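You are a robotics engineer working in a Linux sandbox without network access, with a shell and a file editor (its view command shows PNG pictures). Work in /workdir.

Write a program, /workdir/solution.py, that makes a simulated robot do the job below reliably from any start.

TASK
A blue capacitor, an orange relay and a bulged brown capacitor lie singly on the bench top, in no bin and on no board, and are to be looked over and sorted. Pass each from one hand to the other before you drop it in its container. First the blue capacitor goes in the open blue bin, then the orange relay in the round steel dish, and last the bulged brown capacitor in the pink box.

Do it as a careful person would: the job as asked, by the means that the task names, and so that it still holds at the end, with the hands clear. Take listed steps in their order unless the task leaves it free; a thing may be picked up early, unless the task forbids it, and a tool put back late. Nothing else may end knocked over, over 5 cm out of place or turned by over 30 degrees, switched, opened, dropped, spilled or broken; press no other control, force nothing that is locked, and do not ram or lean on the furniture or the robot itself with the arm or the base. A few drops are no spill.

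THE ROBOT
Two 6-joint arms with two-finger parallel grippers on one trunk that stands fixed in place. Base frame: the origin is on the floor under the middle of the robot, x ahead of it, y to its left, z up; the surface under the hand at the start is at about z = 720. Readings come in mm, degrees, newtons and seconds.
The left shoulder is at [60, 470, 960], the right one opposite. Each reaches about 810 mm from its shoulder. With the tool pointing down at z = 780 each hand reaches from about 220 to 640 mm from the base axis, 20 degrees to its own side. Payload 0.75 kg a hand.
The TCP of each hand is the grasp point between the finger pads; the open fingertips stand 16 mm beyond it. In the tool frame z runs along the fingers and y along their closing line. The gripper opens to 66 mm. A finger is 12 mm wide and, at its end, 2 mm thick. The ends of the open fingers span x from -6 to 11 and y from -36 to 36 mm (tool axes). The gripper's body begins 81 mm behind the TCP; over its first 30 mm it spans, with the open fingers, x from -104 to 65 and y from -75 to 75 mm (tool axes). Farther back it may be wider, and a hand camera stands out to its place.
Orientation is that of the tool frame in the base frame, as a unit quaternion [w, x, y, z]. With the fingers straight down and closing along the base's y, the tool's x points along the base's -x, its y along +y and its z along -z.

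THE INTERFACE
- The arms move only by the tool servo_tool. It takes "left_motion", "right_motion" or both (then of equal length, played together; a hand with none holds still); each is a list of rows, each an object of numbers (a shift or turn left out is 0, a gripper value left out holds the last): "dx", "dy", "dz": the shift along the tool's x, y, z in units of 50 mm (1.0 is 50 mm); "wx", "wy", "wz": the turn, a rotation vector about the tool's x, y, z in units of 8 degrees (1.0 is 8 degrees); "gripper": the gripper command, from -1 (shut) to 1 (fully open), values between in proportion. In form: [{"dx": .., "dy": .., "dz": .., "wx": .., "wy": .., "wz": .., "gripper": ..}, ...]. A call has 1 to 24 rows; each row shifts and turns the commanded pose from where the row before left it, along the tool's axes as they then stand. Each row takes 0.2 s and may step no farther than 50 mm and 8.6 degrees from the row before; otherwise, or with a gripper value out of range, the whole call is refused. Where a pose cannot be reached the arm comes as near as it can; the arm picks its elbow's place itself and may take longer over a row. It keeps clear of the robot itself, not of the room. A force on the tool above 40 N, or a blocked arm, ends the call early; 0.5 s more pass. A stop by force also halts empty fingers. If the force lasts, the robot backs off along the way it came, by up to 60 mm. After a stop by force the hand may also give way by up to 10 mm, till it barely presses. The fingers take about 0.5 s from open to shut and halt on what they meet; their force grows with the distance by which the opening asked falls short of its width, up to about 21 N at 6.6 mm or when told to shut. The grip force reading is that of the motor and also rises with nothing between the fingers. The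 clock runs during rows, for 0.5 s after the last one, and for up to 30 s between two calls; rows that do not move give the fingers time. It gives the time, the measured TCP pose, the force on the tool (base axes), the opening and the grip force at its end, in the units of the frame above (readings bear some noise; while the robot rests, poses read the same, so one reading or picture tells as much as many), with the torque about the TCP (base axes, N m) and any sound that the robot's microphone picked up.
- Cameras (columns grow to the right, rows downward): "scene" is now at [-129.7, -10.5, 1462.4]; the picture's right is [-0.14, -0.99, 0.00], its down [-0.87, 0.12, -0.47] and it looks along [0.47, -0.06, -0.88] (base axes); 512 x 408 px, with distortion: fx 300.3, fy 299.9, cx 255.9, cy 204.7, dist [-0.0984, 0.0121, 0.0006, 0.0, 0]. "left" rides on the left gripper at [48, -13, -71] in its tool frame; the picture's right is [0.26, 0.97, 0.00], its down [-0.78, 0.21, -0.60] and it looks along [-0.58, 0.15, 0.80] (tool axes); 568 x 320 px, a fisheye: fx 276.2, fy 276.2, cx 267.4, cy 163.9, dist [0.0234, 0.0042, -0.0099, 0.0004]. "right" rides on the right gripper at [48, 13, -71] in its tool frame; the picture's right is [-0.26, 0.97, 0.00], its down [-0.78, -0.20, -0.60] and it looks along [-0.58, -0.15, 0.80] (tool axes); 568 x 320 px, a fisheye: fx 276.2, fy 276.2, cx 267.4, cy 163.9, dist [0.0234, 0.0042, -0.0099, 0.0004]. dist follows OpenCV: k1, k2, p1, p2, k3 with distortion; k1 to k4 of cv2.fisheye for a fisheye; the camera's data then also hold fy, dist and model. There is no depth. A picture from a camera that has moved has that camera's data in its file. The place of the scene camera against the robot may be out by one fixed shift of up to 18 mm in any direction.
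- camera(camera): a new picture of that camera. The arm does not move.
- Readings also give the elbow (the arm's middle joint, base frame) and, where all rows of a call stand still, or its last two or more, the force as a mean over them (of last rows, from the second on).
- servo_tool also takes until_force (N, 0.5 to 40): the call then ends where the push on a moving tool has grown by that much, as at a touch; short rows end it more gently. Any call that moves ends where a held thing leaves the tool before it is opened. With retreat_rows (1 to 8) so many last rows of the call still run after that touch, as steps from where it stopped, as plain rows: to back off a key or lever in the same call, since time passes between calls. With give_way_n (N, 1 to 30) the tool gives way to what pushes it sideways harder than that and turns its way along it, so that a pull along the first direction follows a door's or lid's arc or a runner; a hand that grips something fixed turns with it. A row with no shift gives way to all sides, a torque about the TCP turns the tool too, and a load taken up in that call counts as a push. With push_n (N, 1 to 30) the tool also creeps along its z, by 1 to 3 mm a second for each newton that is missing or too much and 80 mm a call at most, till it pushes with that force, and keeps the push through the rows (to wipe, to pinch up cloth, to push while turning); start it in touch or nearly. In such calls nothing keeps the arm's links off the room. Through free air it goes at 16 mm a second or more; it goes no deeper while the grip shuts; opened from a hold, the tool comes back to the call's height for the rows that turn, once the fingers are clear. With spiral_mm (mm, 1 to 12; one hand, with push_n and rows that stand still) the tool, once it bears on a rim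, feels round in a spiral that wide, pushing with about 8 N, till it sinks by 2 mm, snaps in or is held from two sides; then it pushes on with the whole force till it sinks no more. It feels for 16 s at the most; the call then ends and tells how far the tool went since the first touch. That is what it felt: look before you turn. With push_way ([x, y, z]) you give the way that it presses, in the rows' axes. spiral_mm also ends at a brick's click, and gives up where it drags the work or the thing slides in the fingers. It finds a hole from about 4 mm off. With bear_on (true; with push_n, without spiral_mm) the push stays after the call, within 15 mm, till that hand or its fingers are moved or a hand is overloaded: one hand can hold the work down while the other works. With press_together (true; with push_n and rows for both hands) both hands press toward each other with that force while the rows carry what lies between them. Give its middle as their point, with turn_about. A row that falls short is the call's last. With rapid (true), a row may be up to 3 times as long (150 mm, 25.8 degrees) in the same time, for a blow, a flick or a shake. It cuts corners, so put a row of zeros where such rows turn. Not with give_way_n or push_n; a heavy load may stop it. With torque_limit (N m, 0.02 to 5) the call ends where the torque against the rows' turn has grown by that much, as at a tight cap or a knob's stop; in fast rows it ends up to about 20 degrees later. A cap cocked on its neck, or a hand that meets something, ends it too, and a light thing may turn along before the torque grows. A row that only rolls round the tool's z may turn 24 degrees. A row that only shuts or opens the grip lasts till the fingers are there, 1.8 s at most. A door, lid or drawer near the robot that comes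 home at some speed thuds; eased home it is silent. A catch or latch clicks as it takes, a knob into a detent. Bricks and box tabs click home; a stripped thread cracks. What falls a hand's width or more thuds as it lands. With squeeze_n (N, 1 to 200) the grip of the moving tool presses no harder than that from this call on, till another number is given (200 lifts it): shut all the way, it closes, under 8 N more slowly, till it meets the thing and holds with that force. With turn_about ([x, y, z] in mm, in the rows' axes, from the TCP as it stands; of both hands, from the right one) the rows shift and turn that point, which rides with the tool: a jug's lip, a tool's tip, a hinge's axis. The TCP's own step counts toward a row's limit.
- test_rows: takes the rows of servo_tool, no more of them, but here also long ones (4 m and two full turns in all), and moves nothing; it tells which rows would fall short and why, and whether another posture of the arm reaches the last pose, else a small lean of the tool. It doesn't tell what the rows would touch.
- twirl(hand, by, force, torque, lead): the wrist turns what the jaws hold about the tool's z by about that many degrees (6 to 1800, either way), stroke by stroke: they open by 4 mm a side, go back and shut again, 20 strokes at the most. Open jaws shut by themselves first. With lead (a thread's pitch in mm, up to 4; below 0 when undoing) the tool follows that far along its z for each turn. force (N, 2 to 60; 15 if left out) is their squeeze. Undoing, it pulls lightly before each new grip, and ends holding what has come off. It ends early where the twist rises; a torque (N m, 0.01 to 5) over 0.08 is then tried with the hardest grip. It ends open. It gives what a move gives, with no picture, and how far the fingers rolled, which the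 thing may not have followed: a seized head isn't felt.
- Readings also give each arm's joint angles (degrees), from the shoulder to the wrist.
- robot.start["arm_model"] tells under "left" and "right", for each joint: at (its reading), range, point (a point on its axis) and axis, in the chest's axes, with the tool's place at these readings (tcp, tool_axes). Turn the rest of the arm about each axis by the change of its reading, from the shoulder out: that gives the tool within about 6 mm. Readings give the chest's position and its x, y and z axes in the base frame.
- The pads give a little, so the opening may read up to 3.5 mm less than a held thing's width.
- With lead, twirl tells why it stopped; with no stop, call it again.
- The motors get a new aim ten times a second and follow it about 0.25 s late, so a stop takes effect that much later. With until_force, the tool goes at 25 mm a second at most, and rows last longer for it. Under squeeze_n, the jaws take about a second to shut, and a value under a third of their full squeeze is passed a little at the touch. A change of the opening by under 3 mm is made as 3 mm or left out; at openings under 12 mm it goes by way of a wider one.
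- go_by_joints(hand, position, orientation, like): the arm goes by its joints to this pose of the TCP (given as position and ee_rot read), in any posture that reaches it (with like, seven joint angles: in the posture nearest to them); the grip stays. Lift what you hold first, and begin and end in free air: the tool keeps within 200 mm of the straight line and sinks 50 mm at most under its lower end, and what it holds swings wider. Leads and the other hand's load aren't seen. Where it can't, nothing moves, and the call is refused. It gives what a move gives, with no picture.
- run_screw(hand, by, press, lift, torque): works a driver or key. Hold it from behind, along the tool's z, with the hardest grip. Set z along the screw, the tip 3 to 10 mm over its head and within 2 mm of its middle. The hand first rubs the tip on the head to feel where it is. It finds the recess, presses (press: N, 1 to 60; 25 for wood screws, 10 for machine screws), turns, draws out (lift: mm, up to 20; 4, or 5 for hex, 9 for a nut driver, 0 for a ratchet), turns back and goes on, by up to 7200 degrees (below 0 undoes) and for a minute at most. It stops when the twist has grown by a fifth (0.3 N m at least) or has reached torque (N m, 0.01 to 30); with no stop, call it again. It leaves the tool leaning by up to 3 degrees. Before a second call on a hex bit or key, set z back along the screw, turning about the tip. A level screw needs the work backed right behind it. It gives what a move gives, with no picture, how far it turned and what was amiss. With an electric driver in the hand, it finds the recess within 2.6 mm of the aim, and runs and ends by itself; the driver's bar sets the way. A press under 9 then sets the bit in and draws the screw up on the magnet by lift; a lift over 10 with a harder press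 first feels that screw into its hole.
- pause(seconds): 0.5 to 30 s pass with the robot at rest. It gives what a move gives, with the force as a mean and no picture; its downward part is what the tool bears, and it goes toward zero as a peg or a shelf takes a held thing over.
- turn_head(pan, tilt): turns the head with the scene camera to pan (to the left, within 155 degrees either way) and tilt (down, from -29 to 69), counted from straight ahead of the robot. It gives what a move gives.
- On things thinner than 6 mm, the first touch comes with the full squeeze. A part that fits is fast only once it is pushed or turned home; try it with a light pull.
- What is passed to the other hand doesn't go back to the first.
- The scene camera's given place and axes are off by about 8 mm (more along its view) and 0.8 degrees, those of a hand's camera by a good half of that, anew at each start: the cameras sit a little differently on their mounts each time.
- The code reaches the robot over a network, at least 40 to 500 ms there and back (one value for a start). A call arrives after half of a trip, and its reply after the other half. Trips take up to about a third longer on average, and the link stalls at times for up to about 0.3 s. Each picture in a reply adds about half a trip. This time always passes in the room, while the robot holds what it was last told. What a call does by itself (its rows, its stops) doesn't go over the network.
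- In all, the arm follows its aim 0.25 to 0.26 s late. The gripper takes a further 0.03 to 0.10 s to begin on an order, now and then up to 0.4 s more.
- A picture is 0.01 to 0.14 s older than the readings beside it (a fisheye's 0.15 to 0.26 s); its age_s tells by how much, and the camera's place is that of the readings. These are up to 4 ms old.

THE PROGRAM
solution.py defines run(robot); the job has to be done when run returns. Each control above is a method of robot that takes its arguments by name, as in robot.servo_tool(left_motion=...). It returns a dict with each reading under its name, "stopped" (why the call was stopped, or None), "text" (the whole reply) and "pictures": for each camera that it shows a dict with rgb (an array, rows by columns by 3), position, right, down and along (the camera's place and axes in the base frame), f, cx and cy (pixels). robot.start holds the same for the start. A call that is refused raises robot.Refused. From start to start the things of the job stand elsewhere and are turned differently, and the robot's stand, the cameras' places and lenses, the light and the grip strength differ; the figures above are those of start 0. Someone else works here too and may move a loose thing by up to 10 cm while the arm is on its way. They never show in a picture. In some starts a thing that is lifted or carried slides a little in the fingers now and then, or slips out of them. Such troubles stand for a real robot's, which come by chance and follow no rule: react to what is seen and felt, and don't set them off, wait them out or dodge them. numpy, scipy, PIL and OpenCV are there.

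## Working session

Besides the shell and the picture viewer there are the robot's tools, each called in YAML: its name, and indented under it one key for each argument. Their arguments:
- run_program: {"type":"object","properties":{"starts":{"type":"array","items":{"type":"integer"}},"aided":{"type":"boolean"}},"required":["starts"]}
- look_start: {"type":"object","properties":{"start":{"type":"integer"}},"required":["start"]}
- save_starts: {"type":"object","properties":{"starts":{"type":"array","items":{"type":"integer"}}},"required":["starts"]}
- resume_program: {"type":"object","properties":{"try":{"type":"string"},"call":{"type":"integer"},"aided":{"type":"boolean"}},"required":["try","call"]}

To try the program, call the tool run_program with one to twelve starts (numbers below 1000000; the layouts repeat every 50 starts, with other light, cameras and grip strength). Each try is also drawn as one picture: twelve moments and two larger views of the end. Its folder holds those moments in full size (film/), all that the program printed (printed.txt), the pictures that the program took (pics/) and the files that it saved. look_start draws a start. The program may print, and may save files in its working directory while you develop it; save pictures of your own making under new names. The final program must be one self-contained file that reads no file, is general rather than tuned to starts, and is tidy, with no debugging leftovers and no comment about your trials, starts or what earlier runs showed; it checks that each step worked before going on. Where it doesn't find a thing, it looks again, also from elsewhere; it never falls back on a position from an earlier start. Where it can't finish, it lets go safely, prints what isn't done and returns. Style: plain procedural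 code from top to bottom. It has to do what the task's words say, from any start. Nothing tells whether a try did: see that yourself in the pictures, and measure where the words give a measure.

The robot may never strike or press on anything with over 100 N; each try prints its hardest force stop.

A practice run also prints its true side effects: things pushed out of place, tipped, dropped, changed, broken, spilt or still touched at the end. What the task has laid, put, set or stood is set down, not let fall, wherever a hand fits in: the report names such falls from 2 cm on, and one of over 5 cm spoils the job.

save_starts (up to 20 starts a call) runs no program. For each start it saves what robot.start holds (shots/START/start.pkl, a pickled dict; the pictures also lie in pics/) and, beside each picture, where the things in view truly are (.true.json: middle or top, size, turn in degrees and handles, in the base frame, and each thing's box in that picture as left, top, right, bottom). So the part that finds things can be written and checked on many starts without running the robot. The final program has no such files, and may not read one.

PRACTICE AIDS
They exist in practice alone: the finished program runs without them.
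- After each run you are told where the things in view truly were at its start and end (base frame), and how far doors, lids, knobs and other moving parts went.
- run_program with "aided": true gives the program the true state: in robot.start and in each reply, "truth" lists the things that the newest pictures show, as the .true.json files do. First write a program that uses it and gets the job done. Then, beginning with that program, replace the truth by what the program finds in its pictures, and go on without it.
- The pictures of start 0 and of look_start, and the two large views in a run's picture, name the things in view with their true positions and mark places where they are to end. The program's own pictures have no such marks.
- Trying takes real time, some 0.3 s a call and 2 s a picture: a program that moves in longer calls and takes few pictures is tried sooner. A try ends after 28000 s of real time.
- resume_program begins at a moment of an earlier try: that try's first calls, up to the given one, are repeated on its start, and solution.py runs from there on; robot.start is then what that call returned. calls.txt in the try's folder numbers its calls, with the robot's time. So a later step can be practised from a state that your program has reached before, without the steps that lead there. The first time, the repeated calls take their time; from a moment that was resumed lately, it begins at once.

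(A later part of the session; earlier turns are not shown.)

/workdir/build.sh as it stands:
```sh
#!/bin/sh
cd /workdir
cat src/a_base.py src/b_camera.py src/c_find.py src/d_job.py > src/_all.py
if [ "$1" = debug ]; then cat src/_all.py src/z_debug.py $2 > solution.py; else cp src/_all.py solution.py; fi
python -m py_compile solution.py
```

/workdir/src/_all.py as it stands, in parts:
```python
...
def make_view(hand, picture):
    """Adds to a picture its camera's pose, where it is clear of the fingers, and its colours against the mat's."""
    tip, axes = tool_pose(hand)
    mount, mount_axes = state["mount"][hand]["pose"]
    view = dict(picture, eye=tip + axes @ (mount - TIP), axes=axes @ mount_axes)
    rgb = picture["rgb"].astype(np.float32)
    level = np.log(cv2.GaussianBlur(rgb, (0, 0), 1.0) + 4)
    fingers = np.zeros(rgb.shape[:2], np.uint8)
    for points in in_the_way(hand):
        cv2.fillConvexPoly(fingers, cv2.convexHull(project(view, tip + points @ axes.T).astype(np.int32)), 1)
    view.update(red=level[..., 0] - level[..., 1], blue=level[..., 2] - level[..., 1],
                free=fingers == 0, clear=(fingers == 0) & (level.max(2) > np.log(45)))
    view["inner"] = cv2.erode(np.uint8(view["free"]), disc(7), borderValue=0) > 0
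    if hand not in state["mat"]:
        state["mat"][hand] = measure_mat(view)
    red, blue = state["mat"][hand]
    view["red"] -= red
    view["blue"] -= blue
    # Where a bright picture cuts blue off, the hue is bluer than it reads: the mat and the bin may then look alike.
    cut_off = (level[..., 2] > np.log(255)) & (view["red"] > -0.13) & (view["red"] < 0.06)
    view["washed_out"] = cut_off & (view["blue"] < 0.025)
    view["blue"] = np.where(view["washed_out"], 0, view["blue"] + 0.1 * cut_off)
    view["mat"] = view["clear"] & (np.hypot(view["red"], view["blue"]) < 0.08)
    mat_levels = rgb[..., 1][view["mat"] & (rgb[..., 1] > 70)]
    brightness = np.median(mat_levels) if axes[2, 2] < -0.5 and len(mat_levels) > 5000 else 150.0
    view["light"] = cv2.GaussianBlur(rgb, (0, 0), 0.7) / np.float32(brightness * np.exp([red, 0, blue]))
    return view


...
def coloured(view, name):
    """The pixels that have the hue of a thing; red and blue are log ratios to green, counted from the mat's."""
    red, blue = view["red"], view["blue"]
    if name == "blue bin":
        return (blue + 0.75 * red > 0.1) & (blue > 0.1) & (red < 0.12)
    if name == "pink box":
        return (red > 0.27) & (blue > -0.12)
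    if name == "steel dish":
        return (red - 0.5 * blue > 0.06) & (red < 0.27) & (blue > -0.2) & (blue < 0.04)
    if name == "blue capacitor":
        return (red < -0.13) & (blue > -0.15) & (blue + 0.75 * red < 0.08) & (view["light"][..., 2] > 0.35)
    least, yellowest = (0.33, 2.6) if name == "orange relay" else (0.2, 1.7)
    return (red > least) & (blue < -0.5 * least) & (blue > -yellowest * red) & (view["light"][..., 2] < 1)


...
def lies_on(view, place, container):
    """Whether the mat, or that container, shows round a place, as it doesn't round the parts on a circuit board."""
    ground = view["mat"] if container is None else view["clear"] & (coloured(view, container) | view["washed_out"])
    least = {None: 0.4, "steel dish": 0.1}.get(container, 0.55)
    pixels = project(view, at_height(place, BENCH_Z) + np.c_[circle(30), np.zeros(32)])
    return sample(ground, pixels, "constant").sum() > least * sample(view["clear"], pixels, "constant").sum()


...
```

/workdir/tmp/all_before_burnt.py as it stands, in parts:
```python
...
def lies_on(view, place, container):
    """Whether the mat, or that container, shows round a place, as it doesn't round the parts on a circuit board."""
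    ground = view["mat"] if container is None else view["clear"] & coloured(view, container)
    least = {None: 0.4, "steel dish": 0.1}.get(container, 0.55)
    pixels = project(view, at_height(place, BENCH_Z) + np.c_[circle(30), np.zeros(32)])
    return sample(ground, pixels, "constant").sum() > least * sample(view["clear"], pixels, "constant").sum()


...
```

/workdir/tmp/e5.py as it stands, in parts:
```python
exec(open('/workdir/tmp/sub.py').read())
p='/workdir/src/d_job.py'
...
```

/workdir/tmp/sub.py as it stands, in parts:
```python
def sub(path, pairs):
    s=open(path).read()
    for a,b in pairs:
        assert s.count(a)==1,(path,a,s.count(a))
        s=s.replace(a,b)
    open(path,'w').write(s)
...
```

```bash
cd /workdir && cat tmp/sub.py && python - <<'E'
exec(open('tmp/sub.py').read())
sub('src/b_camera.py',[('''    # Where a bright picture cuts blue off, the hue is bluer than it reads: the mat and the bin may then look alike.
    cut_off = (level[..., 2] > np.log(255)) & (view["red"] > -0.13) & (view["red"] < 0.06)
    view["washed_out"] = cut_off & (view["blue"] < 0.025)
    view["blue"] = np.where(view["washed_out"], 0, view["blue"] + 0.1 * cut_off)
''','''    # Where a bright picture cuts blue off, all that is a shade bluer or less red than the mat gets the bin's blue.
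    cut_off = (level[..., 2] > np.log(255)) & (view["red"] > -0.13) & (view["red"] < 0.06)
    view["blue"][cut_off] = 0.25 * ((view["blue"] > 0.025) | (view["red"] < -0.015))[cut_off]
''')])
sub('src/c_find.py',[('''    if name == "blue bin":
        telling &= ~view["washed_out"]
''',''),('view["clear"] & (coloured(view, container) | view["washed_out"])','view["clear"] & coloured(view, container)')])
E
./build.sh debug && grep -n washed src/_all.py; (timeout 280 python tmp/gain.py /workdir/src/_all.py 250 > tmp/o1.txt 2>&1 & timeout 280 python tmp/gain.py /workdir/src/_all.py 100 > tmp/o2.txt 2>&1; wait); cat tmp/o1.txt tmp/o2.txt
```

```text
def sub(path, pairs):
    s=open(path).read()
    for a,b in pairs:
        assert s.count(a)==1,(path,a,s.count(a))
        s=s.replace(a,b)
    open(path,'w').write(s)
def between(path,a,b,new):
    s=open(path).read(); i=s.index(a); j=s.index(b,i); open(path,'w').write(s[:i]+new+s[j:])
('blue bin', 'locate') {'ok': 30, 'off': 2, 'miss': 3}
('blue bin', 'put_in') {'ok': 15, 'off': 0, 'miss': 3}
('blue capacitor', '') {'ok': 31, 'off': 0, 'miss': 3}
('brown capacitor', '') {'ok': 82, 'off': 0, 'miss': 1}
('orange relay', '') {'ok': 69, 'off': 0, 'miss': 3}
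('pink box', 'locate') {'ok': 2, 'off': 0, 'miss': 1}
('steel dish', 'locate') {'ok': 11, 'off': 3, 'miss': 5}
('steel dish', 'put_in') {'ok': 2, 'off': 0, 'miss': 0}
[('19.28', 47, 'blue bin', 47), ('19.28', 53, 'steel dish', 64), ('28.115', 58, 'blue bin', 48), ('28.118', 18, 'steel dish', 315), ('28.120', 18, 'steel dish', 404)]
('blue bin', 'locate') {'ok': 35, 'off': 0, 'miss': 0}
('blue bin', 'put_in') {'ok': 18, 'off': 0, 'miss': 0}
('blue capacitor', '') {'ok': 33, 'off': 0, 'miss': 1}
('brown capacitor', '') {'ok': 83, 'off': 0, 'miss': 0}
('orange relay', '') {'ok': 72, 'off': 0, 'miss': 0}
('pink box', 'locate') {'ok': 3, 'off': 0, 'miss': 0}
('steel dish', 'locate') {'ok': 17, 'off': 0, 'miss': 2}
('steel dish', 'put_in') {'ok': 2, 'off': 0, 'miss': 0}
[]
```

run_program:
  starts: [117,123,124,125,126,127,128,129,150,151,152,153]

```text
start 117: the program ran to its end; ended at 266 s after 167 calls; force stops 0; side effects: none; picture: runs/029_start117/film.png
truly, at the start (base frame, mm): blue capacitor middle [326.0, -160.0, 729.0], turned -90.0 degrees; blue parts bin middle [311.0, 143.0, 745.0], turned 90.0 degrees; orange relay middle [370.0, -106.0, 727.0], turned -60.0 degrees; steel dish middle [462.0, -138.0, 745.0], turned 73.0 degrees; bulged brown capacitor middle [306.0, -50.0, 729.0], turned -90.0 degrees; pink antistatic box middle [329.0, -332.0, 745.0], turned -102.0 degrees; board brush middle [560.0, 30.0, 736.0], turned 0.0 degrees; parts scale tare button middle [554.0, 135.0, 739.0], slid to -0.0 (shut 0.0, open 2.0); flux remover spray button middle [670.0, 35.0, 862.0], slid to -0.0 (shut 0.0, open 3.0); sponge middle [580.0, -310.0, 736.0]
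truly, at the end (base frame, mm): blue capacitor middle [305.0, 139.0, 733.0], turned 123.0 degrees; blue parts bin middle [311.0, 143.0, 745.0], turned 90.0 degrees; orange relay middle [461.0, -139.0, 731.0], turned -52.0 degrees; steel dish middle [463.0, -137.0, 745.0], turned 73.0 degrees; bulged brown capacitor middle [328.0, -335.0, 733.0], turned 26.0 degrees; pink antistatic box middle [329.0, -332.0, 745.0], turned -102.0 degrees; sponge middle [580.0, -310.0, 736.0]; blue capacitor middle [587.0, 485.0, 742.0], turned -90.0 degrees; red control board middle [575.0, 510.0, 727.0], turned -90.0 degrees; blue wiping cloth middle [482.0, -692.0, 801.0], its own corners [[360.0, -566.0, 801.0], [355.0, -805.0, 802.0], [597.0, -812.0, 801.0], [601.0, -573.0, 801.0]], 100% lying open; job card middle [590.0, -130.0, 720.0], turned -93.0 degrees; parts scale middle [640.0, 190.0, 729.0], turned -90.0 degrees
truly, parts that move: parts scale tare button slides from 0 (shut) to 2 (open) mm: -0 at the start, -0 to -0 on the way, -0 at the end; flux remover spray button slides from 0 (shut) to 3 (open) mm: -0 at the start, -0 to -0 on the way, -0 at the end; green start button slides from 0 (shut) to 3 (open) mm: -0 at the start, -0 to -0 on the way, -0 at the end; print button slides from 0 (shut) to 3 (open) mm: -0 at the start, -0 to -0 on the way, -0 at the end; label printer switch turns from 0 (shut) to 60 (open) degrees: 0 at the start, 0 to 0 on the way, 0 at the end; top cabinet drawer slides from 0 (shut) to 420 (open) mm: 0 at the start, 0 to 0 on the way, 0 at the end
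The blue capacitor is in the blue bin.
The orange relay is in the steel dish.
The brown capacitor is in the pink box.
calls 167 t 265.5

start 123: the program ran to its end; ended at 236 s after 153 calls; force stops 0; side effects: none; picture: runs/029_start123/film.png
truly, at the start (base frame, mm): blue capacitor middle [276.0, -110.0, 729.0], turned -90.0 degrees; blue parts bin middle [307.0, 164.0, 745.0], turned -76.0 degrees; orange relay middle [320.0, -56.0, 727.0], turned -60.0 degrees; steel dish middle [436.0, -34.0, 745.0], turned 14.0 degrees; bulged brown capacitor middle [256.0, 0.0, 729.0], turned -90.0 degrees; pink antistatic box middle [414.0, -199.0, 745.0], turned -87.0 degrees; sponge middle [530.0, -260.0, 736.0]; job card middle [540.0, -80.0, 720.0], turned -93.0 degrees; flux remover spray button middle [620.0, 85.0, 862.0], slid to -0.0 (shut 0.0, open 3.0); board brush middle [510.0, 80.0, 736.0], turned 0.0 degrees; parts scale tare button middle [504.0, 185.0, 739.0], slid to -0.0 (shut 0.0, open 2.0); blue ink pad middle [640.0, -135.0, 726.0], turned -90.0 degrees; flux remover can middle [620.0, 85.0, 785.0], turned -90.0 degrees; tub lid middle [700.0, -260.0, 776.0], turned -90.0 degrees; print button middle [700.0, -43.0, 784.0], slid to -0.0 (shut 0.0, open 3.0); parts tub middle [700.0, -260.0, 749.0], turned -90.0 degrees
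truly, at the end (base frame, mm): blue capacitor middle [310.0, 167.0, 733.0], turned 135.0 degrees; blue parts bin middle [307.0, 164.0, 745.0], turned -76.0 degrees; orange relay middle [431.0, -31.0, 731.0], turned -35.0 degrees; steel dish middle [427.0, -29.0, 745.0], turned 13.0 degrees; bulged brown capacitor middle [397.0, -207.0, 733.0], turned 42.0 degrees; pink antistatic box middle [407.0, -196.0, 745.0], turned -86.0 degrees; sponge middle [530.0, -260.0, 736.0]; blue wiping cloth middle [432.0, -642.0, 801.0], its own corners [[309.0, -516.0, 801.0], [305.0, -755.0, 802.0], [546.0, -762.0, 801.0], [551.0, -523.0, 801.0]], 100% lying open; blue capacitor middle [537.0, 535.0, 742.0], turned -90.0 degrees; red control board middle [525.0, 560.0, 727.0], turned -90.0 degrees; parts scale middle [590.0, 240.0, 729.0], turned -90.0 degrees; top cabinet drawer middle [424.0, -640.0, 670.0], slid to 0.0 (shut 0.0, open 420.0); board brush middle [510.0, 80.0, 736.0], turned 0.0 degrees; red bottle cap middle [720.0, -470.0, 943.0], turned -90.0 degrees; cleaner bottle middle [720.0, -470.0, 874.0], turned -90.0 degrees; flux remover spray button middle [620.0, 85.0, 862.0], slid to -0.0 (shut 0.0, open 3.0)
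truly, parts that move: flux remover spray button slides from 0 (shut) to 3 (open) mm: -0 at the start, -0 to -0 on the way, -0 at the end; parts scale tare button slides from 0 (shut) to 2 (open) mm: -0 at the start, -0 to -0 on the way, -0 at the end; print button slides from 0 (shut) to 3 (open) mm: -0 at the start, -0 to -0 on the way, -0 at the end; top cabinet drawer slides from 0 (shut) to 420 (open) mm: 0 at the start, 0 to 0 on the way, 0 at the end; board tester switch turns from 0 (shut) to 60 (open) degrees: 0 at the start, 0 to 0 on the way, 0 at the end; label printer switch turns from 0 (shut) to 60 (open) degrees: 0 at the start, 0 to 0 on the way, 0 at the end; green start button slides from 0 (shut) to 3 (open) mm: -0 at the start, -0 to -0 on the way, -0 at the end
The blue capacitor is in the blue bin.
F settle ['right'] ['put_in'] 101
The orange relay is in the steel dish.
F hover ['left', 'brown '] ['pick'] 112
The brown capacitor is in the pink box.
calls 153 t 236.2

start 124: the program ran to its end; ended at 248 s after 149 calls; force stops 0; side effects: none; picture: runs/029_start124/film.png
truly, at the start (base frame, mm): blue capacitor middle [326.0, -60.0, 729.0], turned -90.0 degrees; blue parts bin middle [340.0, 283.0, 745.0], turned -160.0 degrees; orange relay middle [370.0, -6.0, 727.0], turned -60.0 degrees; steel dish middle [464.0, -46.0, 745.0], turned -76.0 degrees; bulged brown capacitor middle [306.0, 50.0, 729.0], turned -90.0 degrees; pink antistatic box middle [377.0, -233.0, 745.0], turned 154.0 degrees; sponge middle [580.0, -210.0, 736.0]; flux remover spray button middle [670.0, 135.0, 862.0], slid to -0.0 (shut 0.0, open 3.0); job card middle [590.0, -30.0, 720.0], turned -93.0 degrees; board brush middle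 [560.0, 130.0, 736.0], turned 0.0 degrees; parts scale tare button middle [554.0, 235.0, 739.0], slid to -0.0 (shut 0.0, open 2.0); flux remover can middle [670.0, 135.0, 785.0], turned -90.0 degrees
truly, at the end (base frame, mm): blue capacitor middle [347.0, 287.0, 733.0], turned 150.0 degrees; blue parts bin middle [340.0, 283.0, 745.0], turned -160.0 degrees; orange relay middle [466.0, -42.0, 731.0], turned 51.0 degrees; steel dish middle [460.0, -43.0, 745.0], turned -77.0 degrees; bulged brown capacitor middle [370.0, -240.0, 733.0], turned -145.0 degrees; pink antistatic box middle [377.0, -233.0, 745.0], turned 154.0 degrees; blue wiping cloth middle [482.0, -592.0, 801.0], its own corners [[359.0, -466.0, 801.0], [355.0, -705.0, 802.0], [596.0, -712.0, 801.0], [601.0, -473.0, 801.0]], 100% lying open; sponge middle [580.0, -210.0, 736.0]; top cabinet drawer middle [474.0, -590.0, 670.0], slid to 0.0 (shut 0.0, open 420.0); parts scale middle [640.0, 290.0, 729.0], turned -90.0 degrees; board brush middle [560.0, 130.0, 736.0], turned 0.0 degrees; red control board middle [575.0, 610.0, 727.0], turned -90.0 degrees; flux remover spray button middle [670.0, 135.0, 862.0], slid to -0.0 (shut 0.0, open 3.0)
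truly, parts that move: flux remover spray button slides from 0 (shut) to 3 (open) mm: -0 at the start, -0 to -0 on the way, -0 at the end; parts scale tare button slides from 0 (shut) to 2 (open) mm: -0 at the start, -0 to -0 on the way, -0 at the end; top cabinet drawer slides from 0 (shut) to 420 (open) mm: 0 at the start, 0 to 0 on the way, 0 at the end; label printer switch turns from 0 (shut) to 60 (open) degrees: 0 at the start, 0 to 0 on the way, 0 at the end; green start button slides from 0 (shut) to 3 (open) mm: -0 at the start, -0 to -0 on the way, -0 at the end; print button slides from 0 (shut) to 3 (open) mm: -0 at the start, -0 to -0 on the way, -0 at the end
The blue capacitor is in the blue bin.
The orange relay is in the steel dish.
The brown capacitor is in the pink box.
calls 149 t 247.9

start 125: the program ran to its end; ended at 307 s after 157 calls; force stops 0; side effects: none; picture: runs/029_start125/film.png
truly, at the start (base frame, mm): blue capacitor middle [326.0, -60.0, 729.0], turned -90.0 degrees; blue parts bin middle [355.0, 190.0, 745.0], turned 27.0 degrees; orange relay middle [370.0, -6.0, 727.0], turned -60.0 degrees; steel dish middle [481.0, -20.0, 745.0], turned -117.0 degrees; bulged brown capacitor middle [306.0, 50.0, 729.0], turned -90.0 degrees; pink antistatic box middle [332.0, -231.0, 745.0], turned -92.0 degrees; sponge middle [580.0, -210.0, 736.0]; job card middle [590.0, -30.0, 720.0], turned -93.0 degrees; board brush middle [560.0, 130.0, 736.0], turned 0.0 degrees
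truly, at the end (base frame, mm): blue capacitor middle [357.0, 198.0, 733.0], turned 142.0 degrees; blue parts bin middle [355.0, 190.0, 745.0], turned 27.0 degrees; orange relay middle [481.0, -21.0, 731.0], turned -132.0 degrees; steel dish middle [479.0, -22.0, 745.0], turned -116.0 degrees; bulged brown capacitor middle [330.0, -230.0, 733.0], turned -47.0 degrees; pink antistatic box middle [332.0, -231.0, 745.0], turned -92.0 degrees; blue wiping cloth middle [482.0, -592.0, 801.0], its own corners [[360.0, -466.0, 801.0], [355.0, -705.0, 802.0], [597.0, -712.0, 801.0], [601.0, -473.0, 801.0]], 100% lying open; sponge middle [580.0, -210.0, 736.0]; top cabinet drawer middle [474.0, -590.0, 670.0], slid to 0.0 (shut 0.0, open 420.0); board brush middle [560.0, 130.0, 736.0], turned 0.0 degrees; parts scale middle [640.0, 290.0, 729.0], turned -90.0 degrees; red control board middle [575.0, 610.0, 727.0], turned -90.0 degrees; flux remover spray button middle [670.0, 135.0, 862.0], slid to -0.0 (shut 0.0, open 3.0)
truly, parts that move: parts scale tare button slides from 0 (shut) to 2 (open) mm: -0 at the start, -0 to -0 on the way, -0 at the end; flux remover spray button slides from 0 (shut) to 3 (open) mm: -0 at the start, -0 to -0 on the way, -0 at the end; top cabinet drawer slides from 0 (shut) to 420 (open) mm: 0 at the start, 0 to 0 on the way, 0 at the end; label printer switch turns from 0 (shut) to 60 (open) degrees: 0 at the start, 0 to 0 on the way, 0 at the end; green start button slides from 0 (shut) to 3 (open) mm: -0 at the start, -0 to -0 on the way, -0 at the end; print button slides from 0 (shut) to 3 (open) mm: -0 at the start, -0 to -0 on the way, -0 at the end
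The blue capacitor is in the blue bin.
The orange relay is in the steel dish.
The brown capacitor is in the pink box.
calls 157 t 307.1

start 126: the program ran to its end; ended at 250 s after 152 calls; force stops 0; side effects: none; picture: runs/029_start126/film.png
truly, at the start (base frame, mm): blue capacitor middle [326.0, -60.0, 729.0], turned -90.0 degrees; blue parts bin middle [308.0, 232.0, 745.0], turned 78.0 degrees; orange relay middle [370.0, -6.0, 727.0], turned -60.0 degrees; steel dish middle [458.0, -52.0, 745.0], turned -101.0 degrees; bulged brown capacitor middle [306.0, 50.0, 729.0], turned -90.0 degrees; pink antistatic box middle [322.0, -176.0, 745.0], turned -22.0 degrees; board brush middle [560.0, 130.0, 736.0], turned 0.0 degrees; parts scale tare button middle [554.0, 235.0, 739.0], slid to -0.0 (shut 0.0, open 2.0); flux remover spray button middle [670.0, 135.0, 862.0], slid to -0.0 (shut 0.0, open 3.0); flux remover can middle [670.0, 135.0, 785.0], turned -90.0 degrees; job card middle [590.0, -30.0, 720.0], turned -93.0 degrees; parts scale middle [640.0, 290.0, 729.0], turned -90.0 degrees
truly, at the end (base frame, mm): blue capacitor middle [313.0, 230.0, 733.0], turned 133.0 degrees; blue parts bin middle [308.0, 232.0, 745.0], turned 78.0 degrees; orange relay middle [455.0, -57.0, 731.0], turned -134.0 degrees; steel dish middle [456.0, -56.0, 745.0], turned -100.0 degrees; bulged brown capacitor middle [320.0, -180.0, 733.0], turned 47.0 degrees; pink antistatic box middle [322.0, -176.0, 745.0], turned -22.0 degrees; blue wiping cloth middle [482.0, -592.0, 801.0], its own corners [[359.0, -466.0, 801.0], [355.0, -705.0, 802.0], [596.0, -712.0, 801.0], [601.0, -473.0, 801.0]], 100% lying open; sponge middle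 [580.0, -210.0, 736.0]; top cabinet drawer middle [474.0, -590.0, 670.0], slid to 0.0 (shut 0.0, open 420.0); parts scale middle [640.0, 290.0, 729.0], turned -90.0 degrees; board brush middle [560.0, 130.0, 736.0], turned 0.0 degrees; red control board middle [575.0, 610.0, 727.0], turned -90.0 degrees; flux remover spray button middle [670.0, 135.0, 862.0], slid to -0.0 (shut 0.0, open 3.0)
truly, parts that move: parts scale tare button slides from 0 (shut) to 2 (open) mm: -0 at the start, -0 to -0 on the way, -0 at the end; flux remover spray button slides from 0 (shut) to 3 (open) mm: -0 at the start, -0 to -0 on the way, -0 at the end; top cabinet drawer slides from 0 (shut) to 420 (open) mm: 0 at the start, 0 to 0 on the way, 0 at the end; label printer switch turns from 0 (shut) to 60 (open) degrees: 0 at the start, 0 to 0 on the way, 0 at the end; green start button slides from 0 (shut) to 3 (open) mm: -0 at the start, -0 to -0 on the way, -0 at the end; print button slides from 0 (shut) to 3 (open) mm: -0 at the start, -0 to -0 on the way, -0 at the end
The blue capacitor is in the blue bin.
The orange relay is in the steel dish.
The brown capacitor is in the pink box.
calls 152 t 250.1

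start 127: the program ran to its end; ended at 221 s after 149 calls; force stops 0; side effects: none; picture: runs/029_start127/film.png
truly, at the start (base frame, mm): blue capacitor middle [276.0, -110.0, 729.0], turned -90.0 degrees; blue parts bin middle [311.0, 217.0, 745.0], turned -15.0 degrees; orange relay middle [320.0, -56.0, 727.0], turned -60.0 degrees; steel dish middle [394.0, 43.0, 745.0], turned 96.0 degrees; bulged brown capacitor middle [256.0, 0.0, 729.0], turned -90.0 degrees; pink antistatic box middle [402.0, -186.0, 745.0], turned 151.0 degrees; parts scale tare button middle [504.0, 185.0, 739.0], slid to -0.0 (shut 0.0, open 2.0); flux remover spray button middle [620.0, 85.0, 862.0], slid to -0.0 (shut 0.0, open 3.0); board brush middle [510.0, 80.0, 736.0], turned 0.0 degrees; parts scale middle [590.0, 240.0, 729.0], turned -90.0 degrees; flux remover can middle [620.0, 85.0, 785.0], turned -90.0 degrees; job card middle [540.0, -80.0, 720.0], turned -93.0 degrees; sponge middle [530.0, -260.0, 736.0]; green start button middle [647.0, 390.0, 752.0], slid to -0.0 (shut 0.0, open 3.0); blue capacitor middle [537.0, 535.0, 742.0], turned -90.0 degrees; blue ink pad middle [640.0, -135.0, 726.0], turned -90.0 degrees
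truly, at the end (base frame, mm): blue capacitor middle [308.0, 229.0, 733.0], turned 133.0 degrees; blue parts bin middle [311.0, 217.0, 745.0], turned -15.0 degrees; orange relay middle [397.0, 42.0, 731.0], turned 127.0 degrees; steel dish middle [394.0, 43.0, 745.0], turned 95.0 degrees; bulged brown capacitor middle [399.0, -193.0, 733.0], turned -136.0 degrees; pink antistatic box middle [402.0, -186.0, 745.0], turned 151.0 degrees; sponge middle [530.0, -260.0, 736.0]; blue wiping cloth middle [432.0, -642.0, 801.0], its own corners [[309.0, -516.0, 801.0], [305.0, -755.0, 802.0], [546.0, -762.0, 801.0], [551.0, -523.0, 801.0]], 100% lying open; blue capacitor middle [537.0, 535.0, 742.0], turned -90.0 degrees; red control board middle [525.0, 560.0, 727.0], turned -90.0 degrees; parts scale middle [590.0, 240.0, 729.0], turned -90.0 degrees; top cabinet drawer middle [424.0, -640.0, 670.0], slid to 0.0 (shut 0.0, open 420.0); board brush middle [510.0, 80.0, 736.0], turned 0.0 degrees; red bottle cap middle [720.0, -470.0, 943.0], turned -90.0 degrees; flux remover spray button middle [620.0, 85.0, 862.0], slid to -0.0 (shut 0.0, open 3.0); cleaner bottle middle [720.0, -470.0, 874.0], turned -90.0 degrees
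truly, parts that move: parts scale tare button slides from 0 (shut) to 2 (open) mm: -0 at the start, -0 to -0 on the way, -0 at the end; flux remover spray button slides from 0 (shut) to 3 (open) mm: -0 at the start, -0 to -0 on the way, -0 at the end; green start button slides from 0 (shut) to 3 (open) mm: -0 at the start, -0 to -0 on the way, -0 at the end; top cabinet drawer slides from 0 (shut) to 420 (open) mm: 0 at the start, 0 to 0 on the way, 0 at the end; board tester switch turns from 0 (shut) to 60 (open) degrees: 0 at the start, 0 to 0 on the way, 0 at the end; label printer switch turns from 0 (shut) to 60 (open) degrees: 0 at the start, 0 to 0 on the way, 0 at the end; print button slides from 0 (shut) to 3 (open) mm: -0 at the start, -0 to -0 on the way, -0 at the end
The blue capacitor is in the blue bin.
The orange relay is in the steel dish.
The brown capacitor is in the pink box.
calls 149 t 221.4

start 128: the program ran to its end; ended at 289 s after 166 calls; force stops 0; side effects: none; picture: runs/029_start128/film.png
truly, at the start (base frame, mm): blue capacitor middle [276.0, -160.0, 729.0], turned -90.0 degrees; blue parts bin middle [314.0, 161.0, 745.0], turned 92.0 degrees; orange relay middle [320.0, -106.0, 727.0], turned -60.0 degrees; steel dish middle [410.0, -48.0, 745.0], turned -7.0 degrees; bulged brown capacitor middle [256.0, -50.0, 729.0], turned -90.0 degrees; pink antistatic box middle [398.0, -287.0, 745.0], turned 132.0 degrees; parts scale tare button middle [504.0, 135.0, 739.0], slid to -0.0 (shut 0.0, open 2.0); flux remover spray button middle [620.0, 35.0, 862.0], slid to -0.0 (shut 0.0, open 3.0); sponge middle [530.0, -310.0, 736.0]; job card middle [540.0, -130.0, 720.0], turned -93.0 degrees;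 board brush middle [510.0, 30.0, 736.0], turned 0.0 degrees; flux remover can middle [620.0, 35.0, 785.0], turned -90.0 degrees; blue ink pad middle [640.0, -185.0, 726.0], turned -90.0 degrees; parts scale middle [590.0, 190.0, 729.0], turned -90.0 degrees; print button middle [700.0, -93.0, 784.0], slid to -0.0 (shut 0.0, open 3.0); tub lid middle [700.0, -310.0, 776.0], turned -90.0 degrees
truly, at the end (base frame, mm): blue capacitor middle [308.0, 160.0, 733.0], turned 125.0 degrees; blue parts bin middle [314.0, 161.0, 745.0], turned 92.0 degrees; orange relay middle [415.0, -49.0, 731.0], turned -39.0 degrees; steel dish middle [412.0, -51.0, 745.0], turned -10.0 degrees; bulged brown capacitor middle [382.0, -306.0, 733.0], turned -121.0 degrees; pink antistatic box middle [398.0, -287.0, 745.0], turned 132.0 degrees; sponge middle [530.0, -310.0, 736.0]; red control board middle [525.0, 510.0, 727.0], turned -90.0 degrees; blue wiping cloth middle [432.0, -692.0, 801.0], its own corners [[309.0, -566.0, 801.0], [305.0, -805.0, 802.0], [546.0, -812.0, 801.0], [551.0, -573.0, 801.0]], 100% lying open; parts scale middle [590.0, 190.0, 729.0], turned -90.0 degrees; job card middle [540.0, -130.0, 720.0], turned -93.0 degrees; board tester switch middle [647.0, 490.0, 757.0], turned to 0.0 degrees (shut 0.0, open 60.0); tub lid middle [700.0, -310.0, 776.0], turned -90.0 degrees; top cabinet drawer middle [424.0, -690.0, 670.0], slid to 0.0 (shut 0.0, open 420.0); red bottle cap middle [720.0, -520.0, 943.0], turned -90.0 degrees; blue ink pad middle [640.0, -185.0, 726.0], turned -90.0 degrees
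truly, parts that move: parts scale tare button slides from 0 (shut) to 2 (open) mm: -0 at the start, -0 to -0 on the way, -0 at the end; flux remover spray button slides from 0 (shut) to 3 (open) mm: -0 at the start, -0 to -0 on the way, -0 at the end; print button slides from 0 (shut) to 3 (open) mm: -0 at the start, -0 to -0 on the way, -0 at the end; green start button slides from 0 (shut) to 3 (open) mm: -0 at the start, -0 to -0 on the way, -0 at the end; board tester switch turns from 0 (shut) to 60 (open) degrees: 0 at the start, 0 to 0 on the way, 0 at the end; label printer switch turns from 0 (shut) to 60 (open) degrees: 0 at the start, 0 to 0 on the way, 0 at the end; top cabinet drawer slides from 0 (shut) to 420 (open) mm: 0 at the start, 0 to 0 on the way, 0 at the end
The blue capacitor is in the blue bin.
The orange relay is in the steel dish.
The brown capacitor is in the pink box.
calls 166 t 289.0

start 129: the program ran to its end; ended at 262 s after 163 calls; force stops 0; side effects: none; picture: runs/029_start129/film.png
truly, at the start (base frame, mm): blue capacitor middle [276.0, -160.0, 729.0], turned -90.0 degrees; blue parts bin middle [329.0, 180.0, 745.0], turned -34.0 degrees; orange relay middle [320.0, -106.0, 727.0], turned -60.0 degrees; steel dish middle [395.0, -171.0, 745.0], turned 90.0 degrees; bulged brown capacitor middle [256.0, -50.0, 729.0], turned -90.0 degrees; pink antistatic box middle [353.0, -294.0, 745.0], turned -10.0 degrees; board brush middle [510.0, 30.0, 736.0], turned 0.0 degrees; flux remover spray button middle [620.0, 35.0, 862.0], slid to -0.0 (shut 0.0, open 3.0); parts scale tare button middle [504.0, 135.0, 739.0], slid to -0.0 (shut 0.0, open 2.0); sponge middle [530.0, -310.0, 736.0];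 flux remover can middle [620.0, 35.0, 785.0], turned -90.0 degrees; job card middle [540.0, -130.0, 720.0], turned -93.0 degrees; parts scale middle [590.0, 190.0, 729.0], turned -90.0 degrees; blue ink pad middle [640.0, -185.0, 726.0], turned -90.0 degrees; label printer switch middle [700.0, -37.0, 789.0], turned to 0.0 degrees (shut 0.0, open 60.0); tub lid middle [700.0, -310.0, 776.0], turned -90.0 degrees
truly, at the end (base frame, mm): blue capacitor middle [320.0, 191.0, 733.0], turned 134.0 degrees; blue parts bin middle [329.0, 180.0, 745.0], turned -34.0 degrees; orange relay middle [390.0, -175.0, 731.0], turned -43.0 degrees; steel dish middle [392.0, -172.0, 745.0], turned 90.0 degrees; bulged brown capacitor middle [348.0, -296.0, 733.0], turned 35.0 degrees; pink antistatic box middle [353.0, -294.0, 745.0], turned -10.0 degrees; sponge middle [530.0, -310.0, 736.0]; red control board middle [525.0, 510.0, 727.0], turned -90.0 degrees; blue wiping cloth middle [432.0, -692.0, 801.0], its own corners [[310.0, -566.0, 801.0], [305.0, -805.0, 802.0], [547.0, -812.0, 801.0], [551.0, -573.0, 801.0]], 100% lying open; parts scale middle [590.0, 190.0, 729.0], turned -90.0 degrees; job card middle [540.0, -130.0, 720.0], turned -93.0 degrees; board tester switch middle [647.0, 490.0, 757.0], turned to 0.0 degrees (shut 0.0, open 60.0); tub lid middle [700.0, -310.0, 776.0], turned -90.0 degrees; blue capacitor middle [537.0, 665.0, 742.0], turned -90.0 degrees; top cabinet drawer middle [424.0, -690.0, 670.0], slid to 0.0 (shut 0.0, open 420.0); red bottle cap middle [720.0, -520.0, 943.0], turned -90.0 degrees
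truly, parts that move: flux remover spray button slides from 0 (shut) to 3 (open) mm: -0 at the start, -0 to -0 on the way, -0 at the end; parts scale tare button slides from 0 (shut) to 2 (open) mm: -0 at the start, -0 to -0 on the way, -0 at the end; label printer switch turns from 0 (shut) to 60 (open) degrees: 0 at the start, 0 to 0 on the way, 0 at the end; board tester switch turns from 0 (shut) to 60 (open) degrees: 0 at the start, 0 to 0 on the way, 0 at the end; top cabinet drawer slides from 0 (shut) to 420 (open) mm: 0 at the start, 0 to 0 on the way, 0 at the end; green start button slides from 0 (shut) to 3 (open) mm: -0 at the start, -0 to -0 on the way, -0 at the end; print button slides from 0 (shut) to 3 (open) mm: -0 at the start, -0 to -0 on the way, -0 at the end
The blue capacitor is in the blue bin.
The orange relay is in the steel dish.
The brown capacitor is in the pink box.
calls 163 t 261.8

start 150: the program ran to its end; ended at 226 s after 152 calls; force stops 0; side effects: none; picture: runs/029_start150/film.png
truly, at the start (base frame, mm): blue capacitor middle [326.0, -110.0, 729.0], turned -90.0 degrees; blue parts bin middle [319.0, 159.0, 745.0], turned 80.0 degrees; orange relay middle [370.0, -56.0, 727.0], turned -60.0 degrees; steel dish middle [487.0, -39.0, 745.0], turned 67.0 degrees; bulged brown capacitor middle [306.0, 0.0, 729.0], turned -90.0 degrees; pink antistatic box middle [386.0, -284.0, 745.0], turned -72.0 degrees; sponge middle [580.0, -260.0, 736.0]; board brush middle [560.0, 80.0, 736.0], turned 0.0 degrees; parts scale tare button middle [554.0, 185.0, 739.0], slid to -0.0 (shut 0.0, open 2.0); flux remover spray button middle [670.0, 85.0, 862.0], slid to -0.0 (shut 0.0, open 3.0); job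 card middle [590.0, -80.0, 720.0], turned -93.0 degrees; flux remover can middle [670.0, 85.0, 785.0], turned -90.0 degrees; blue ink pad middle [690.0, -135.0, 726.0], turned -90.0 degrees; tub lid middle [750.0, -260.0, 776.0], turned -90.0 degrees; parts scale middle [640.0, 240.0, 729.0], turned -90.0 degrees; parts tub middle [750.0, -260.0, 749.0], turned -90.0 degrees
truly, at the end (base frame, mm): blue capacitor middle [316.0, 164.0, 733.0], turned 127.0 degrees; blue parts bin middle [319.0, 159.0, 745.0], turned 80.0 degrees; orange relay middle [495.0, -39.0, 731.0], turned -44.0 degrees; steel dish middle [489.0, -44.0, 745.0], turned 66.0 degrees; bulged brown capacitor middle [393.0, -285.0, 733.0], turned -66.0 degrees; pink antistatic box middle [386.0, -285.0, 745.0], turned -72.0 degrees; blue wiping cloth middle [482.0, -642.0, 801.0], its own corners [[359.0, -516.0, 801.0], [355.0, -755.0, 802.0], [596.0, -762.0, 801.0], [601.0, -523.0, 801.0]], 100% lying open; sponge middle [580.0, -260.0, 736.0]; parts scale tare button middle [554.0, 185.0, 739.0], slid to -0.0 (shut 0.0, open 2.0); red control board middle [575.0, 560.0, 727.0], turned -90.0 degrees; parts scale middle [640.0, 240.0, 729.0], turned -90.0 degrees; top cabinet drawer middle [474.0, -640.0, 670.0], slid to 0.0 (shut 0.0, open 420.0); board brush middle [560.0, 80.0, 736.0], turned 0.0 degrees
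truly, parts that move: parts scale tare button slides from 0 (shut) to 2 (open) mm: -0 at the start, -0 to -0 on the way, -0 at the end; flux remover spray button slides from 0 (shut) to 3 (open) mm: -0 at the start, -0 to -0 on the way, -0 at the end; top cabinet drawer slides from 0 (shut) to 420 (open) mm: 0 at the start, 0 to 0 on the way, 0 at the end; green start button slides from 0 (shut) to 3 (open) mm: -0 at the start, -0 to -0 on the way, -0 at the end; print button slides from 0 (shut) to 3 (open) mm: -0 at the start, -0 to -0 on the way, -0 at the end; label printer switch turns from 0 (shut) to 60 (open) degrees: 0 at the start, 0 to 0 on the way, 0 at the end; label printer lid turns from 0 (shut) to 100 (open) degrees: -0 at the start, -0 to -0 on the way, -0 at the end
The blue capacitor is in the blue bin.
The orange relay is in the steel dish.
The brown capacitor is in the pink box.
calls 152 t 226.4

start 151: the program ran to its end; ended at 307 s after 168 calls; force stops 0; side effects: none; picture: runs/029_start151/film.png
truly, at the start (base frame, mm): blue capacitor middle [276.0, -110.0, 729.0], turned -90.0 degrees; blue parts bin middle [311.0, 250.0, 745.0], turned 108.0 degrees; orange relay middle [320.0, -56.0, 727.0], turned -60.0 degrees; steel dish middle [440.0, -15.0, 745.0], turned -97.0 degrees; bulged brown capacitor middle [256.0, 0.0, 729.0], turned -90.0 degrees; pink antistatic box middle [376.0, -170.0, 745.0], turned 105.0 degrees; sponge middle [530.0, -260.0, 736.0]; job card middle [540.0, -80.0, 720.0], turned -93.0 degrees; flux remover spray button middle [620.0, 85.0, 862.0], slid to -0.0 (shut 0.0, open 3.0); board brush middle [510.0, 80.0, 736.0], turned 0.0 degrees; parts scale tare button middle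 [504.0, 185.0, 739.0], slid to -0.0 (shut 0.0, open 2.0)
truly, at the end (base frame, mm): blue capacitor middle [304.0, 252.0, 733.0], turned 138.0 degrees; blue parts bin middle [311.0, 250.0, 745.0], turned 108.0 degrees; orange relay middle [437.0, -13.0, 731.0], turned -118.0 degrees; steel dish middle [438.0, -15.0, 745.0], turned -95.0 degrees; bulged brown capacitor middle [369.0, -175.0, 733.0], turned 47.0 degrees; pink antistatic box middle [376.0, -170.0, 745.0], turned 105.0 degrees; sponge middle [530.0, -260.0, 736.0]; blue wiping cloth middle [432.0, -642.0, 801.0], its own corners [[309.0, -516.0, 801.0], [305.0, -755.0, 802.0], [546.0, -762.0, 801.0], [551.0, -523.0, 801.0]], 100% lying open; parts scale tare button middle [504.0, 185.0, 739.0], slid to -0.0 (shut 0.0, open 2.0); red control board middle [525.0, 560.0, 727.0], turned -90.0 degrees; parts scale middle [590.0, 240.0, 729.0], turned -90.0 degrees; top cabinet drawer middle [424.0, -640.0, 670.0], slid to 0.0 (shut 0.0, open 420.0); board brush middle [510.0, 80.0, 736.0], turned 0.0 degrees; red bottle cap middle [720.0, -470.0, 943.0], turned -90.0 degrees; board tester switch middle [647.0, 540.0, 757.0], turned to 0.0 degrees (shut 0.0, open 60.0); cleaner bottle middle [720.0, -470.0, 874.0], turned -90.0 degrees
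truly, parts that move: flux remover spray button slides from 0 (shut) to 3 (open) mm: -0 at the start, -0 to -0 on the way, -0 at the end; parts scale tare button slides from 0 (shut) to 2 (open) mm: -0 at the start, -0 to -0 on the way, -0 at the end; board tester switch turns from 0 (shut) to 60 (open) degrees: 0 at the start, 0 to 0 on the way, 0 at the end; top cabinet drawer slides from 0 (shut) to 420 (open) mm: 0 at the start, 0 to 0 on the way, 0 at the end; label printer switch turns from 0 (shut) to 60 (open) degrees: 0 at the start, 0 to 0 on the way, 0 at the end; green start button slides from 0 (shut) to 3 (open) mm: -0 at the start, -0 to -0 on the way, -0 at the end; print button slides from 0 (shut) to 3 (open) mm: -0 at the start, -0 to -0 on the way, -0 at the end; label printer lid turns from 0 (shut) to 100 (open) degrees: -0 at the start, -0 to -0 on the way, -0 at the end
The blue capacitor is in the blue bin.
F descend ['left', 'orange'] ['pick'] 76
The orange relay is in the steel dish.
The brown capacitor is in the pink box.
calls 168 t 307.2

start 152: the program ran to its end; ended at 327 s after 178 calls; force stops 0; side effects: none; picture: runs/029_start152/film.png
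truly, at the start (base frame, mm): blue capacitor middle [326.0, -60.0, 729.0], turned -90.0 degrees; blue parts bin middle [359.0, 247.0, 745.0], turned -157.0 degrees; orange relay middle [370.0, -6.0, 727.0], turned -60.0 degrees; steel dish middle [479.0, -13.0, 745.0], turned -38.0 degrees; bulged brown capacitor middle [306.0, 50.0, 729.0], turned -90.0 degrees; pink antistatic box middle [456.0, -237.0, 745.0], turned 97.0 degrees; board brush middle [560.0, 130.0, 736.0], turned 0.0 degrees; flux remover spray button middle [670.0, 135.0, 862.0], slid to -0.0 (shut 0.0, open 3.0); parts scale tare button middle [554.0, 235.0, 739.0], slid to -0.0 (shut 0.0, open 2.0); sponge middle [580.0, -210.0, 736.0]; job card middle [590.0, -30.0, 720.0], turned -93.0 degrees
truly, at the end (base frame, mm): blue capacitor middle [206.0, -43.0, 55.0], turned -141.0 degrees; blue parts bin middle [359.0, 247.0, 745.0], turned -157.0 degrees; orange relay middle [370.0, -6.0, 727.0], turned -60.0 degrees; steel dish middle [479.0, -13.0, 745.0], turned -38.0 degrees; bulged brown capacitor middle [306.0, 50.0, 729.0], turned -90.0 degrees; pink antistatic box middle [456.0, -237.0, 745.0], turned 97.0 degrees; blue wiping cloth middle [482.0, -592.0, 801.0], its own corners [[359.0, -466.0, 801.0], [355.0, -705.0, 802.0], [596.0, -712.0, 801.0], [601.0, -473.0, 801.0]], 100% lying open; parts scale tare button middle [554.0, 235.0, 739.0], slid to -0.0 (shut 0.0, open 2.0); sponge middle [580.0, -210.0, 736.0]; top cabinet drawer middle [474.0, -590.0, 670.0], slid to 0.0 (shut 0.0, open 420.0); board brush middle [560.0, 130.0, 736.0], turned 0.0 degrees; parts scale middle [640.0, 290.0, 729.0], turned -90.0 degrees; red control board middle [575.0, 610.0, 727.0], turned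 -90.0 degrees
truly, parts that move: flux remover spray button slides from 0 (shut) to 3 (open) mm: -0 at the start, -0 to -0 on the way, -0 at the end; parts scale tare button slides from 0 (shut) to 2 (open) mm: -0 at the start, -0 to -0 on the way, -0 at the end; top cabinet drawer slides from 0 (shut) to 420 (open) mm: 0 at the start, 0 to 0 on the way, 0 at the end; label printer switch turns from 0 (shut) to 60 (open) degrees: 0 at the start, 0 to 0 on the way, 0 at the end; green start button slides from 0 (shut) to 3 (open) mm: -0 at the start, -0 to -0 on the way, -0 at the end
F descend ['right', 'blue c'] ['pick'] 26
F search ['blue c'] ['hover'] 62
F search ['blue c'] ['hover'] 134
F search ['blue c'] ['sort_part'] 176
Not done: the blue capacitor is not known to be in the blue bin.
Not done: the orange relay is not known to be in the steel dish.
Not done: the brown capacitor is not known to be in the pink box.
calls 178 t 327.4

start 153: the program ran to its end; ended at 275 s after 160 calls; force stops 0; side effects: none; picture: runs/029_start153/film.png
truly, at the start (base frame, mm): blue capacitor middle [326.0, -110.0, 729.0], turned -90.0 degrees; blue parts bin middle [341.0, 186.0, 745.0], turned -110.0 degrees; orange relay middle [370.0, -56.0, 727.0], turned -60.0 degrees; steel dish middle [471.0, -65.0, 745.0], turned -6.0 degrees; bulged brown capacitor middle [306.0, 0.0, 729.0], turned -90.0 degrees; pink antistatic box middle [424.0, -191.0, 745.0], turned 178.0 degrees; sponge middle [580.0, -260.0, 736.0]; board brush middle [560.0, 80.0, 736.0], turned 0.0 degrees; job card middle [590.0, -80.0, 720.0], turned -93.0 degrees; parts scale tare button middle [554.0, 185.0, 739.0], slid to -0.0 (shut 0.0, open 2.0); flux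 remover spray button middle [670.0, 85.0, 862.0], slid to -0.0 (shut 0.0, open 3.0)
truly, at the end (base frame, mm): blue capacitor middle [317.0, 214.0, 733.0], turned -46.0 degrees; blue parts bin middle [341.0, 186.0, 745.0], turned -110.0 degrees; orange relay middle [469.0, -68.0, 731.0], turned -46.0 degrees; steel dish middle [471.0, -65.0, 745.0], turned -6.0 degrees; bulged brown capacitor middle [415.0, -197.0, 733.0], turned 34.0 degrees; pink antistatic box middle [424.0, -191.0, 745.0], turned 178.0 degrees; blue wiping cloth middle [482.0, -642.0, 801.0], its own corners [[359.0, -516.0, 801.0], [355.0, -755.0, 802.0], [596.0, -762.0, 801.0], [601.0, -523.0, 801.0]], 100% lying open; sponge middle [580.0, -260.0, 736.0]; red control board middle [575.0, 560.0, 727.0], turned -90.0 degrees; parts scale middle [640.0, 240.0, 729.0], turned -90.0 degrees; top cabinet drawer middle [474.0, -640.0, 670.0], slid to 0.0 (shut 0.0, open 420.0); green start button middle [697.0, 390.0, 752.0], slid to -0.0 (shut 0.0, open 3.0); board brush middle [560.0, 80.0, 736.0], turned 0.0 degrees
truly, parts that move: parts scale tare button slides from 0 (shut) to 2 (open) mm: -0 at the start, -0 to -0 on the way, -0 at the end; flux remover spray button slides from 0 (shut) to 3 (open) mm: -0 at the start, -0 to -0 on the way, -0 at the end; top cabinet drawer slides from 0 (shut) to 420 (open) mm: 0 at the start, 0 to 0 on the way, 0 at the end; green start button slides from 0 (shut) to 3 (open) mm: -0 at the start, -0 to -0 on the way, -0 at the end; label printer switch turns from 0 (shut) to 60 (open) degrees: 0 at the start, 0 to 0 on the way, 0 at the end; print button slides from 0 (shut) to 3 (open) mm: -0 at the start, -0 to -0 on the way, -0 at the end
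The blue capacitor is in the blue bin.
The orange relay is in the steel dish.
The brown capacitor is in the pink box.
calls 160 t 275.3
```

```bash
cd /workdir && python tmp/lg.py 29.152 14 45 "blue capacitor"; sed -n 14,34p runs/029_start152/calls.txt | cut -c1-200; cat tmp/pv.py; python tmp/pv.py 29.152 3 1.0 20 23 26 30 32 34
```

```text
14 look right []
15 r 8 [ 300.7 -366.4  940.2] o65.9 [11  6  1] ['locate', 'park'] 
16 r 1 [ 301.5 -367.7  938.9] o65.9 [9 5 4] ['locate', 'park'] 
17 l 6 [351.4 269.1 884.7] o65.9 [-9  7  0] ['sort_part', 'locate'] 
18 look left ['locate']
      locate ['blue bin'] True
19 l 6 [302.6 369.1 936.8] o65.9 [10 -7 -1] ['pick', 'park'] 
20 l 1 [302.4 369.3 936.8] o65.9 [ 8 -2 -2] ['pick', 'park'] 
      choose_grasp ['right', 'blue capacitor'] y0 t0 w18+18 sk0 c-14 
21 r 11 [301.7 -68.1 826.8] o65.9 [-10 -15   0] ['pick', 'hover'] 
22 r 2 [300.4 -65.7 797.6] o65.9 [1 1 5] ['pick', 'hover'] 
23 look right ['hover']
      find_part ['blue capacitor'] [322.9 -65.4 729. ] y-0 [28 18 18] s0.73 m0.3 L0.00
      choose_grasp ['right', 'blue capacitor'] y-0 t0 w18+18 sk0 c-19 
      hover ['right', 'blue capacitor'] y-0 t0 w18+18 sk0 c-19 
24 r grip [299.6 -65.8 796.5] o35.9 [2 2 5] ['sort_part', 'pick'] 
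25 r 3 [314.2 -64.2 772.9] o35.9 [-10 -13   5] ['descend', 'settle'] 
26 look right ['descend']
      descend ['right', 'blue capacitor'] False
27 r 5 [313.4 -64.8 821.5] o35.9 [ 1  1 -8] ['sort_part', 'pick'] 
28 r grip [314.1 -65.  822.4] o65.9 [0 2 2] ['sort_part', 'pick'] 
      choose_grasp ['right', 'blue capacitor'] y-0 t0 w18+18 sk0 c-19 
29 r 3 [308.  -63.1 803.4] o65.9 [2 5 5] ['pick', 'hover'] 
30 look right ['hover']
31 r 4 [306.9 -63.7 820. ] o65.9 [ -2  -2 -10] ['hover', 'search'] 
32 r 9 [312.7 -81.7 839.2] o65.9 [ 9 16 -4] ['hover', 'search'] 
33 look right ['search']
34 r 5 [ 295.8 -110.6  941.7] o65.9 [-1  0 -9] ['hover', 'search'] 
35 look right ['search']
36 r 4 [332.8 -52.4 939.5] o65.9 [-12 -20  -7] ['hover', 'search'] 
37 look right ['search']
38 r 5 [ 258.5 -164.8  941.1] o65.9 [10 13  3] ['hover', 'search'] 
39 look right ['search']
      find_part ['blue capacitor'] [ 211.  -154.5  734. ] y0 [18 18 28] s0.56 m0.7 L0.00
      search ['blue capacitor'] True
      choose_grasp ['right', 'blue capacitor'] y180 t-30 w18+18 sk0 c-8 
40 r 18 [ 257.1 -155.1  784.3] o65.9 [-11 -10   4] ['pick', 'hover'] 
41 look right ['hover']
42 r 4 [ 280.4 -154.5  823.3] o65.9 [-3 -1 -9] ['hover', 'search'] 
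43 r 17 [ 203.3 -171.9  846.3] o65.9 [ 6 11 -4] ['hover', 'search'] 
44 look right ['search']
45 r 5 [ 187.7 -202.7  945.3] o65.9 [  0   0 -10] ['hover', 'search'] 
14 25.2 s camera
15 29.0 s servo_tool
16 29.9 s go_by_joints
17 31.8 s servo_tool
18 32.0 s camera
19 34.8 s servo_tool
20 35.7 s go_by_joints
21 39.2 s servo_tool
22 40.3 s servo_tool
23 40.5 s camera
24 43.6 s servo_tool
25 44.9 s servo_tool
26 45.1 s camera
27 47.0 s servo_tool
28 48.9 s servo_tool
29 50.8 s servo_tool
30 51.0 s camera
31 53.4 s servo_tool
32 55.9 s servo_tool
33 56.1 s camera
34 59.0 s servo_tool
# usage: run cols scale calls...  -> whole pictures
exec(open('/workdir/tmp/lg.py').read().split("if __name__")[0])
sys.path.insert(0,'/workdir/tmp'); from mont import mont
L=load(sys.argv[1]); ims=[]
for e in L:
    if e['call']=='camera' and (str(e['n']) in sys.argv[4:] or sys.argv[4]=='all'):
        im=list(e['reply']['pictures'].values())[0]['rgb'].copy(); cv2.putText(im,f"{e['n']} {e['args']['camera'][0]} {e['stack'][-1:]}",(20,18),0,.6,(255,255,0),2); ims.append(im)
mont(ims,'/workdir/tmp/b.png',int(sys.argv[2]),float(sys.argv[3]))
```

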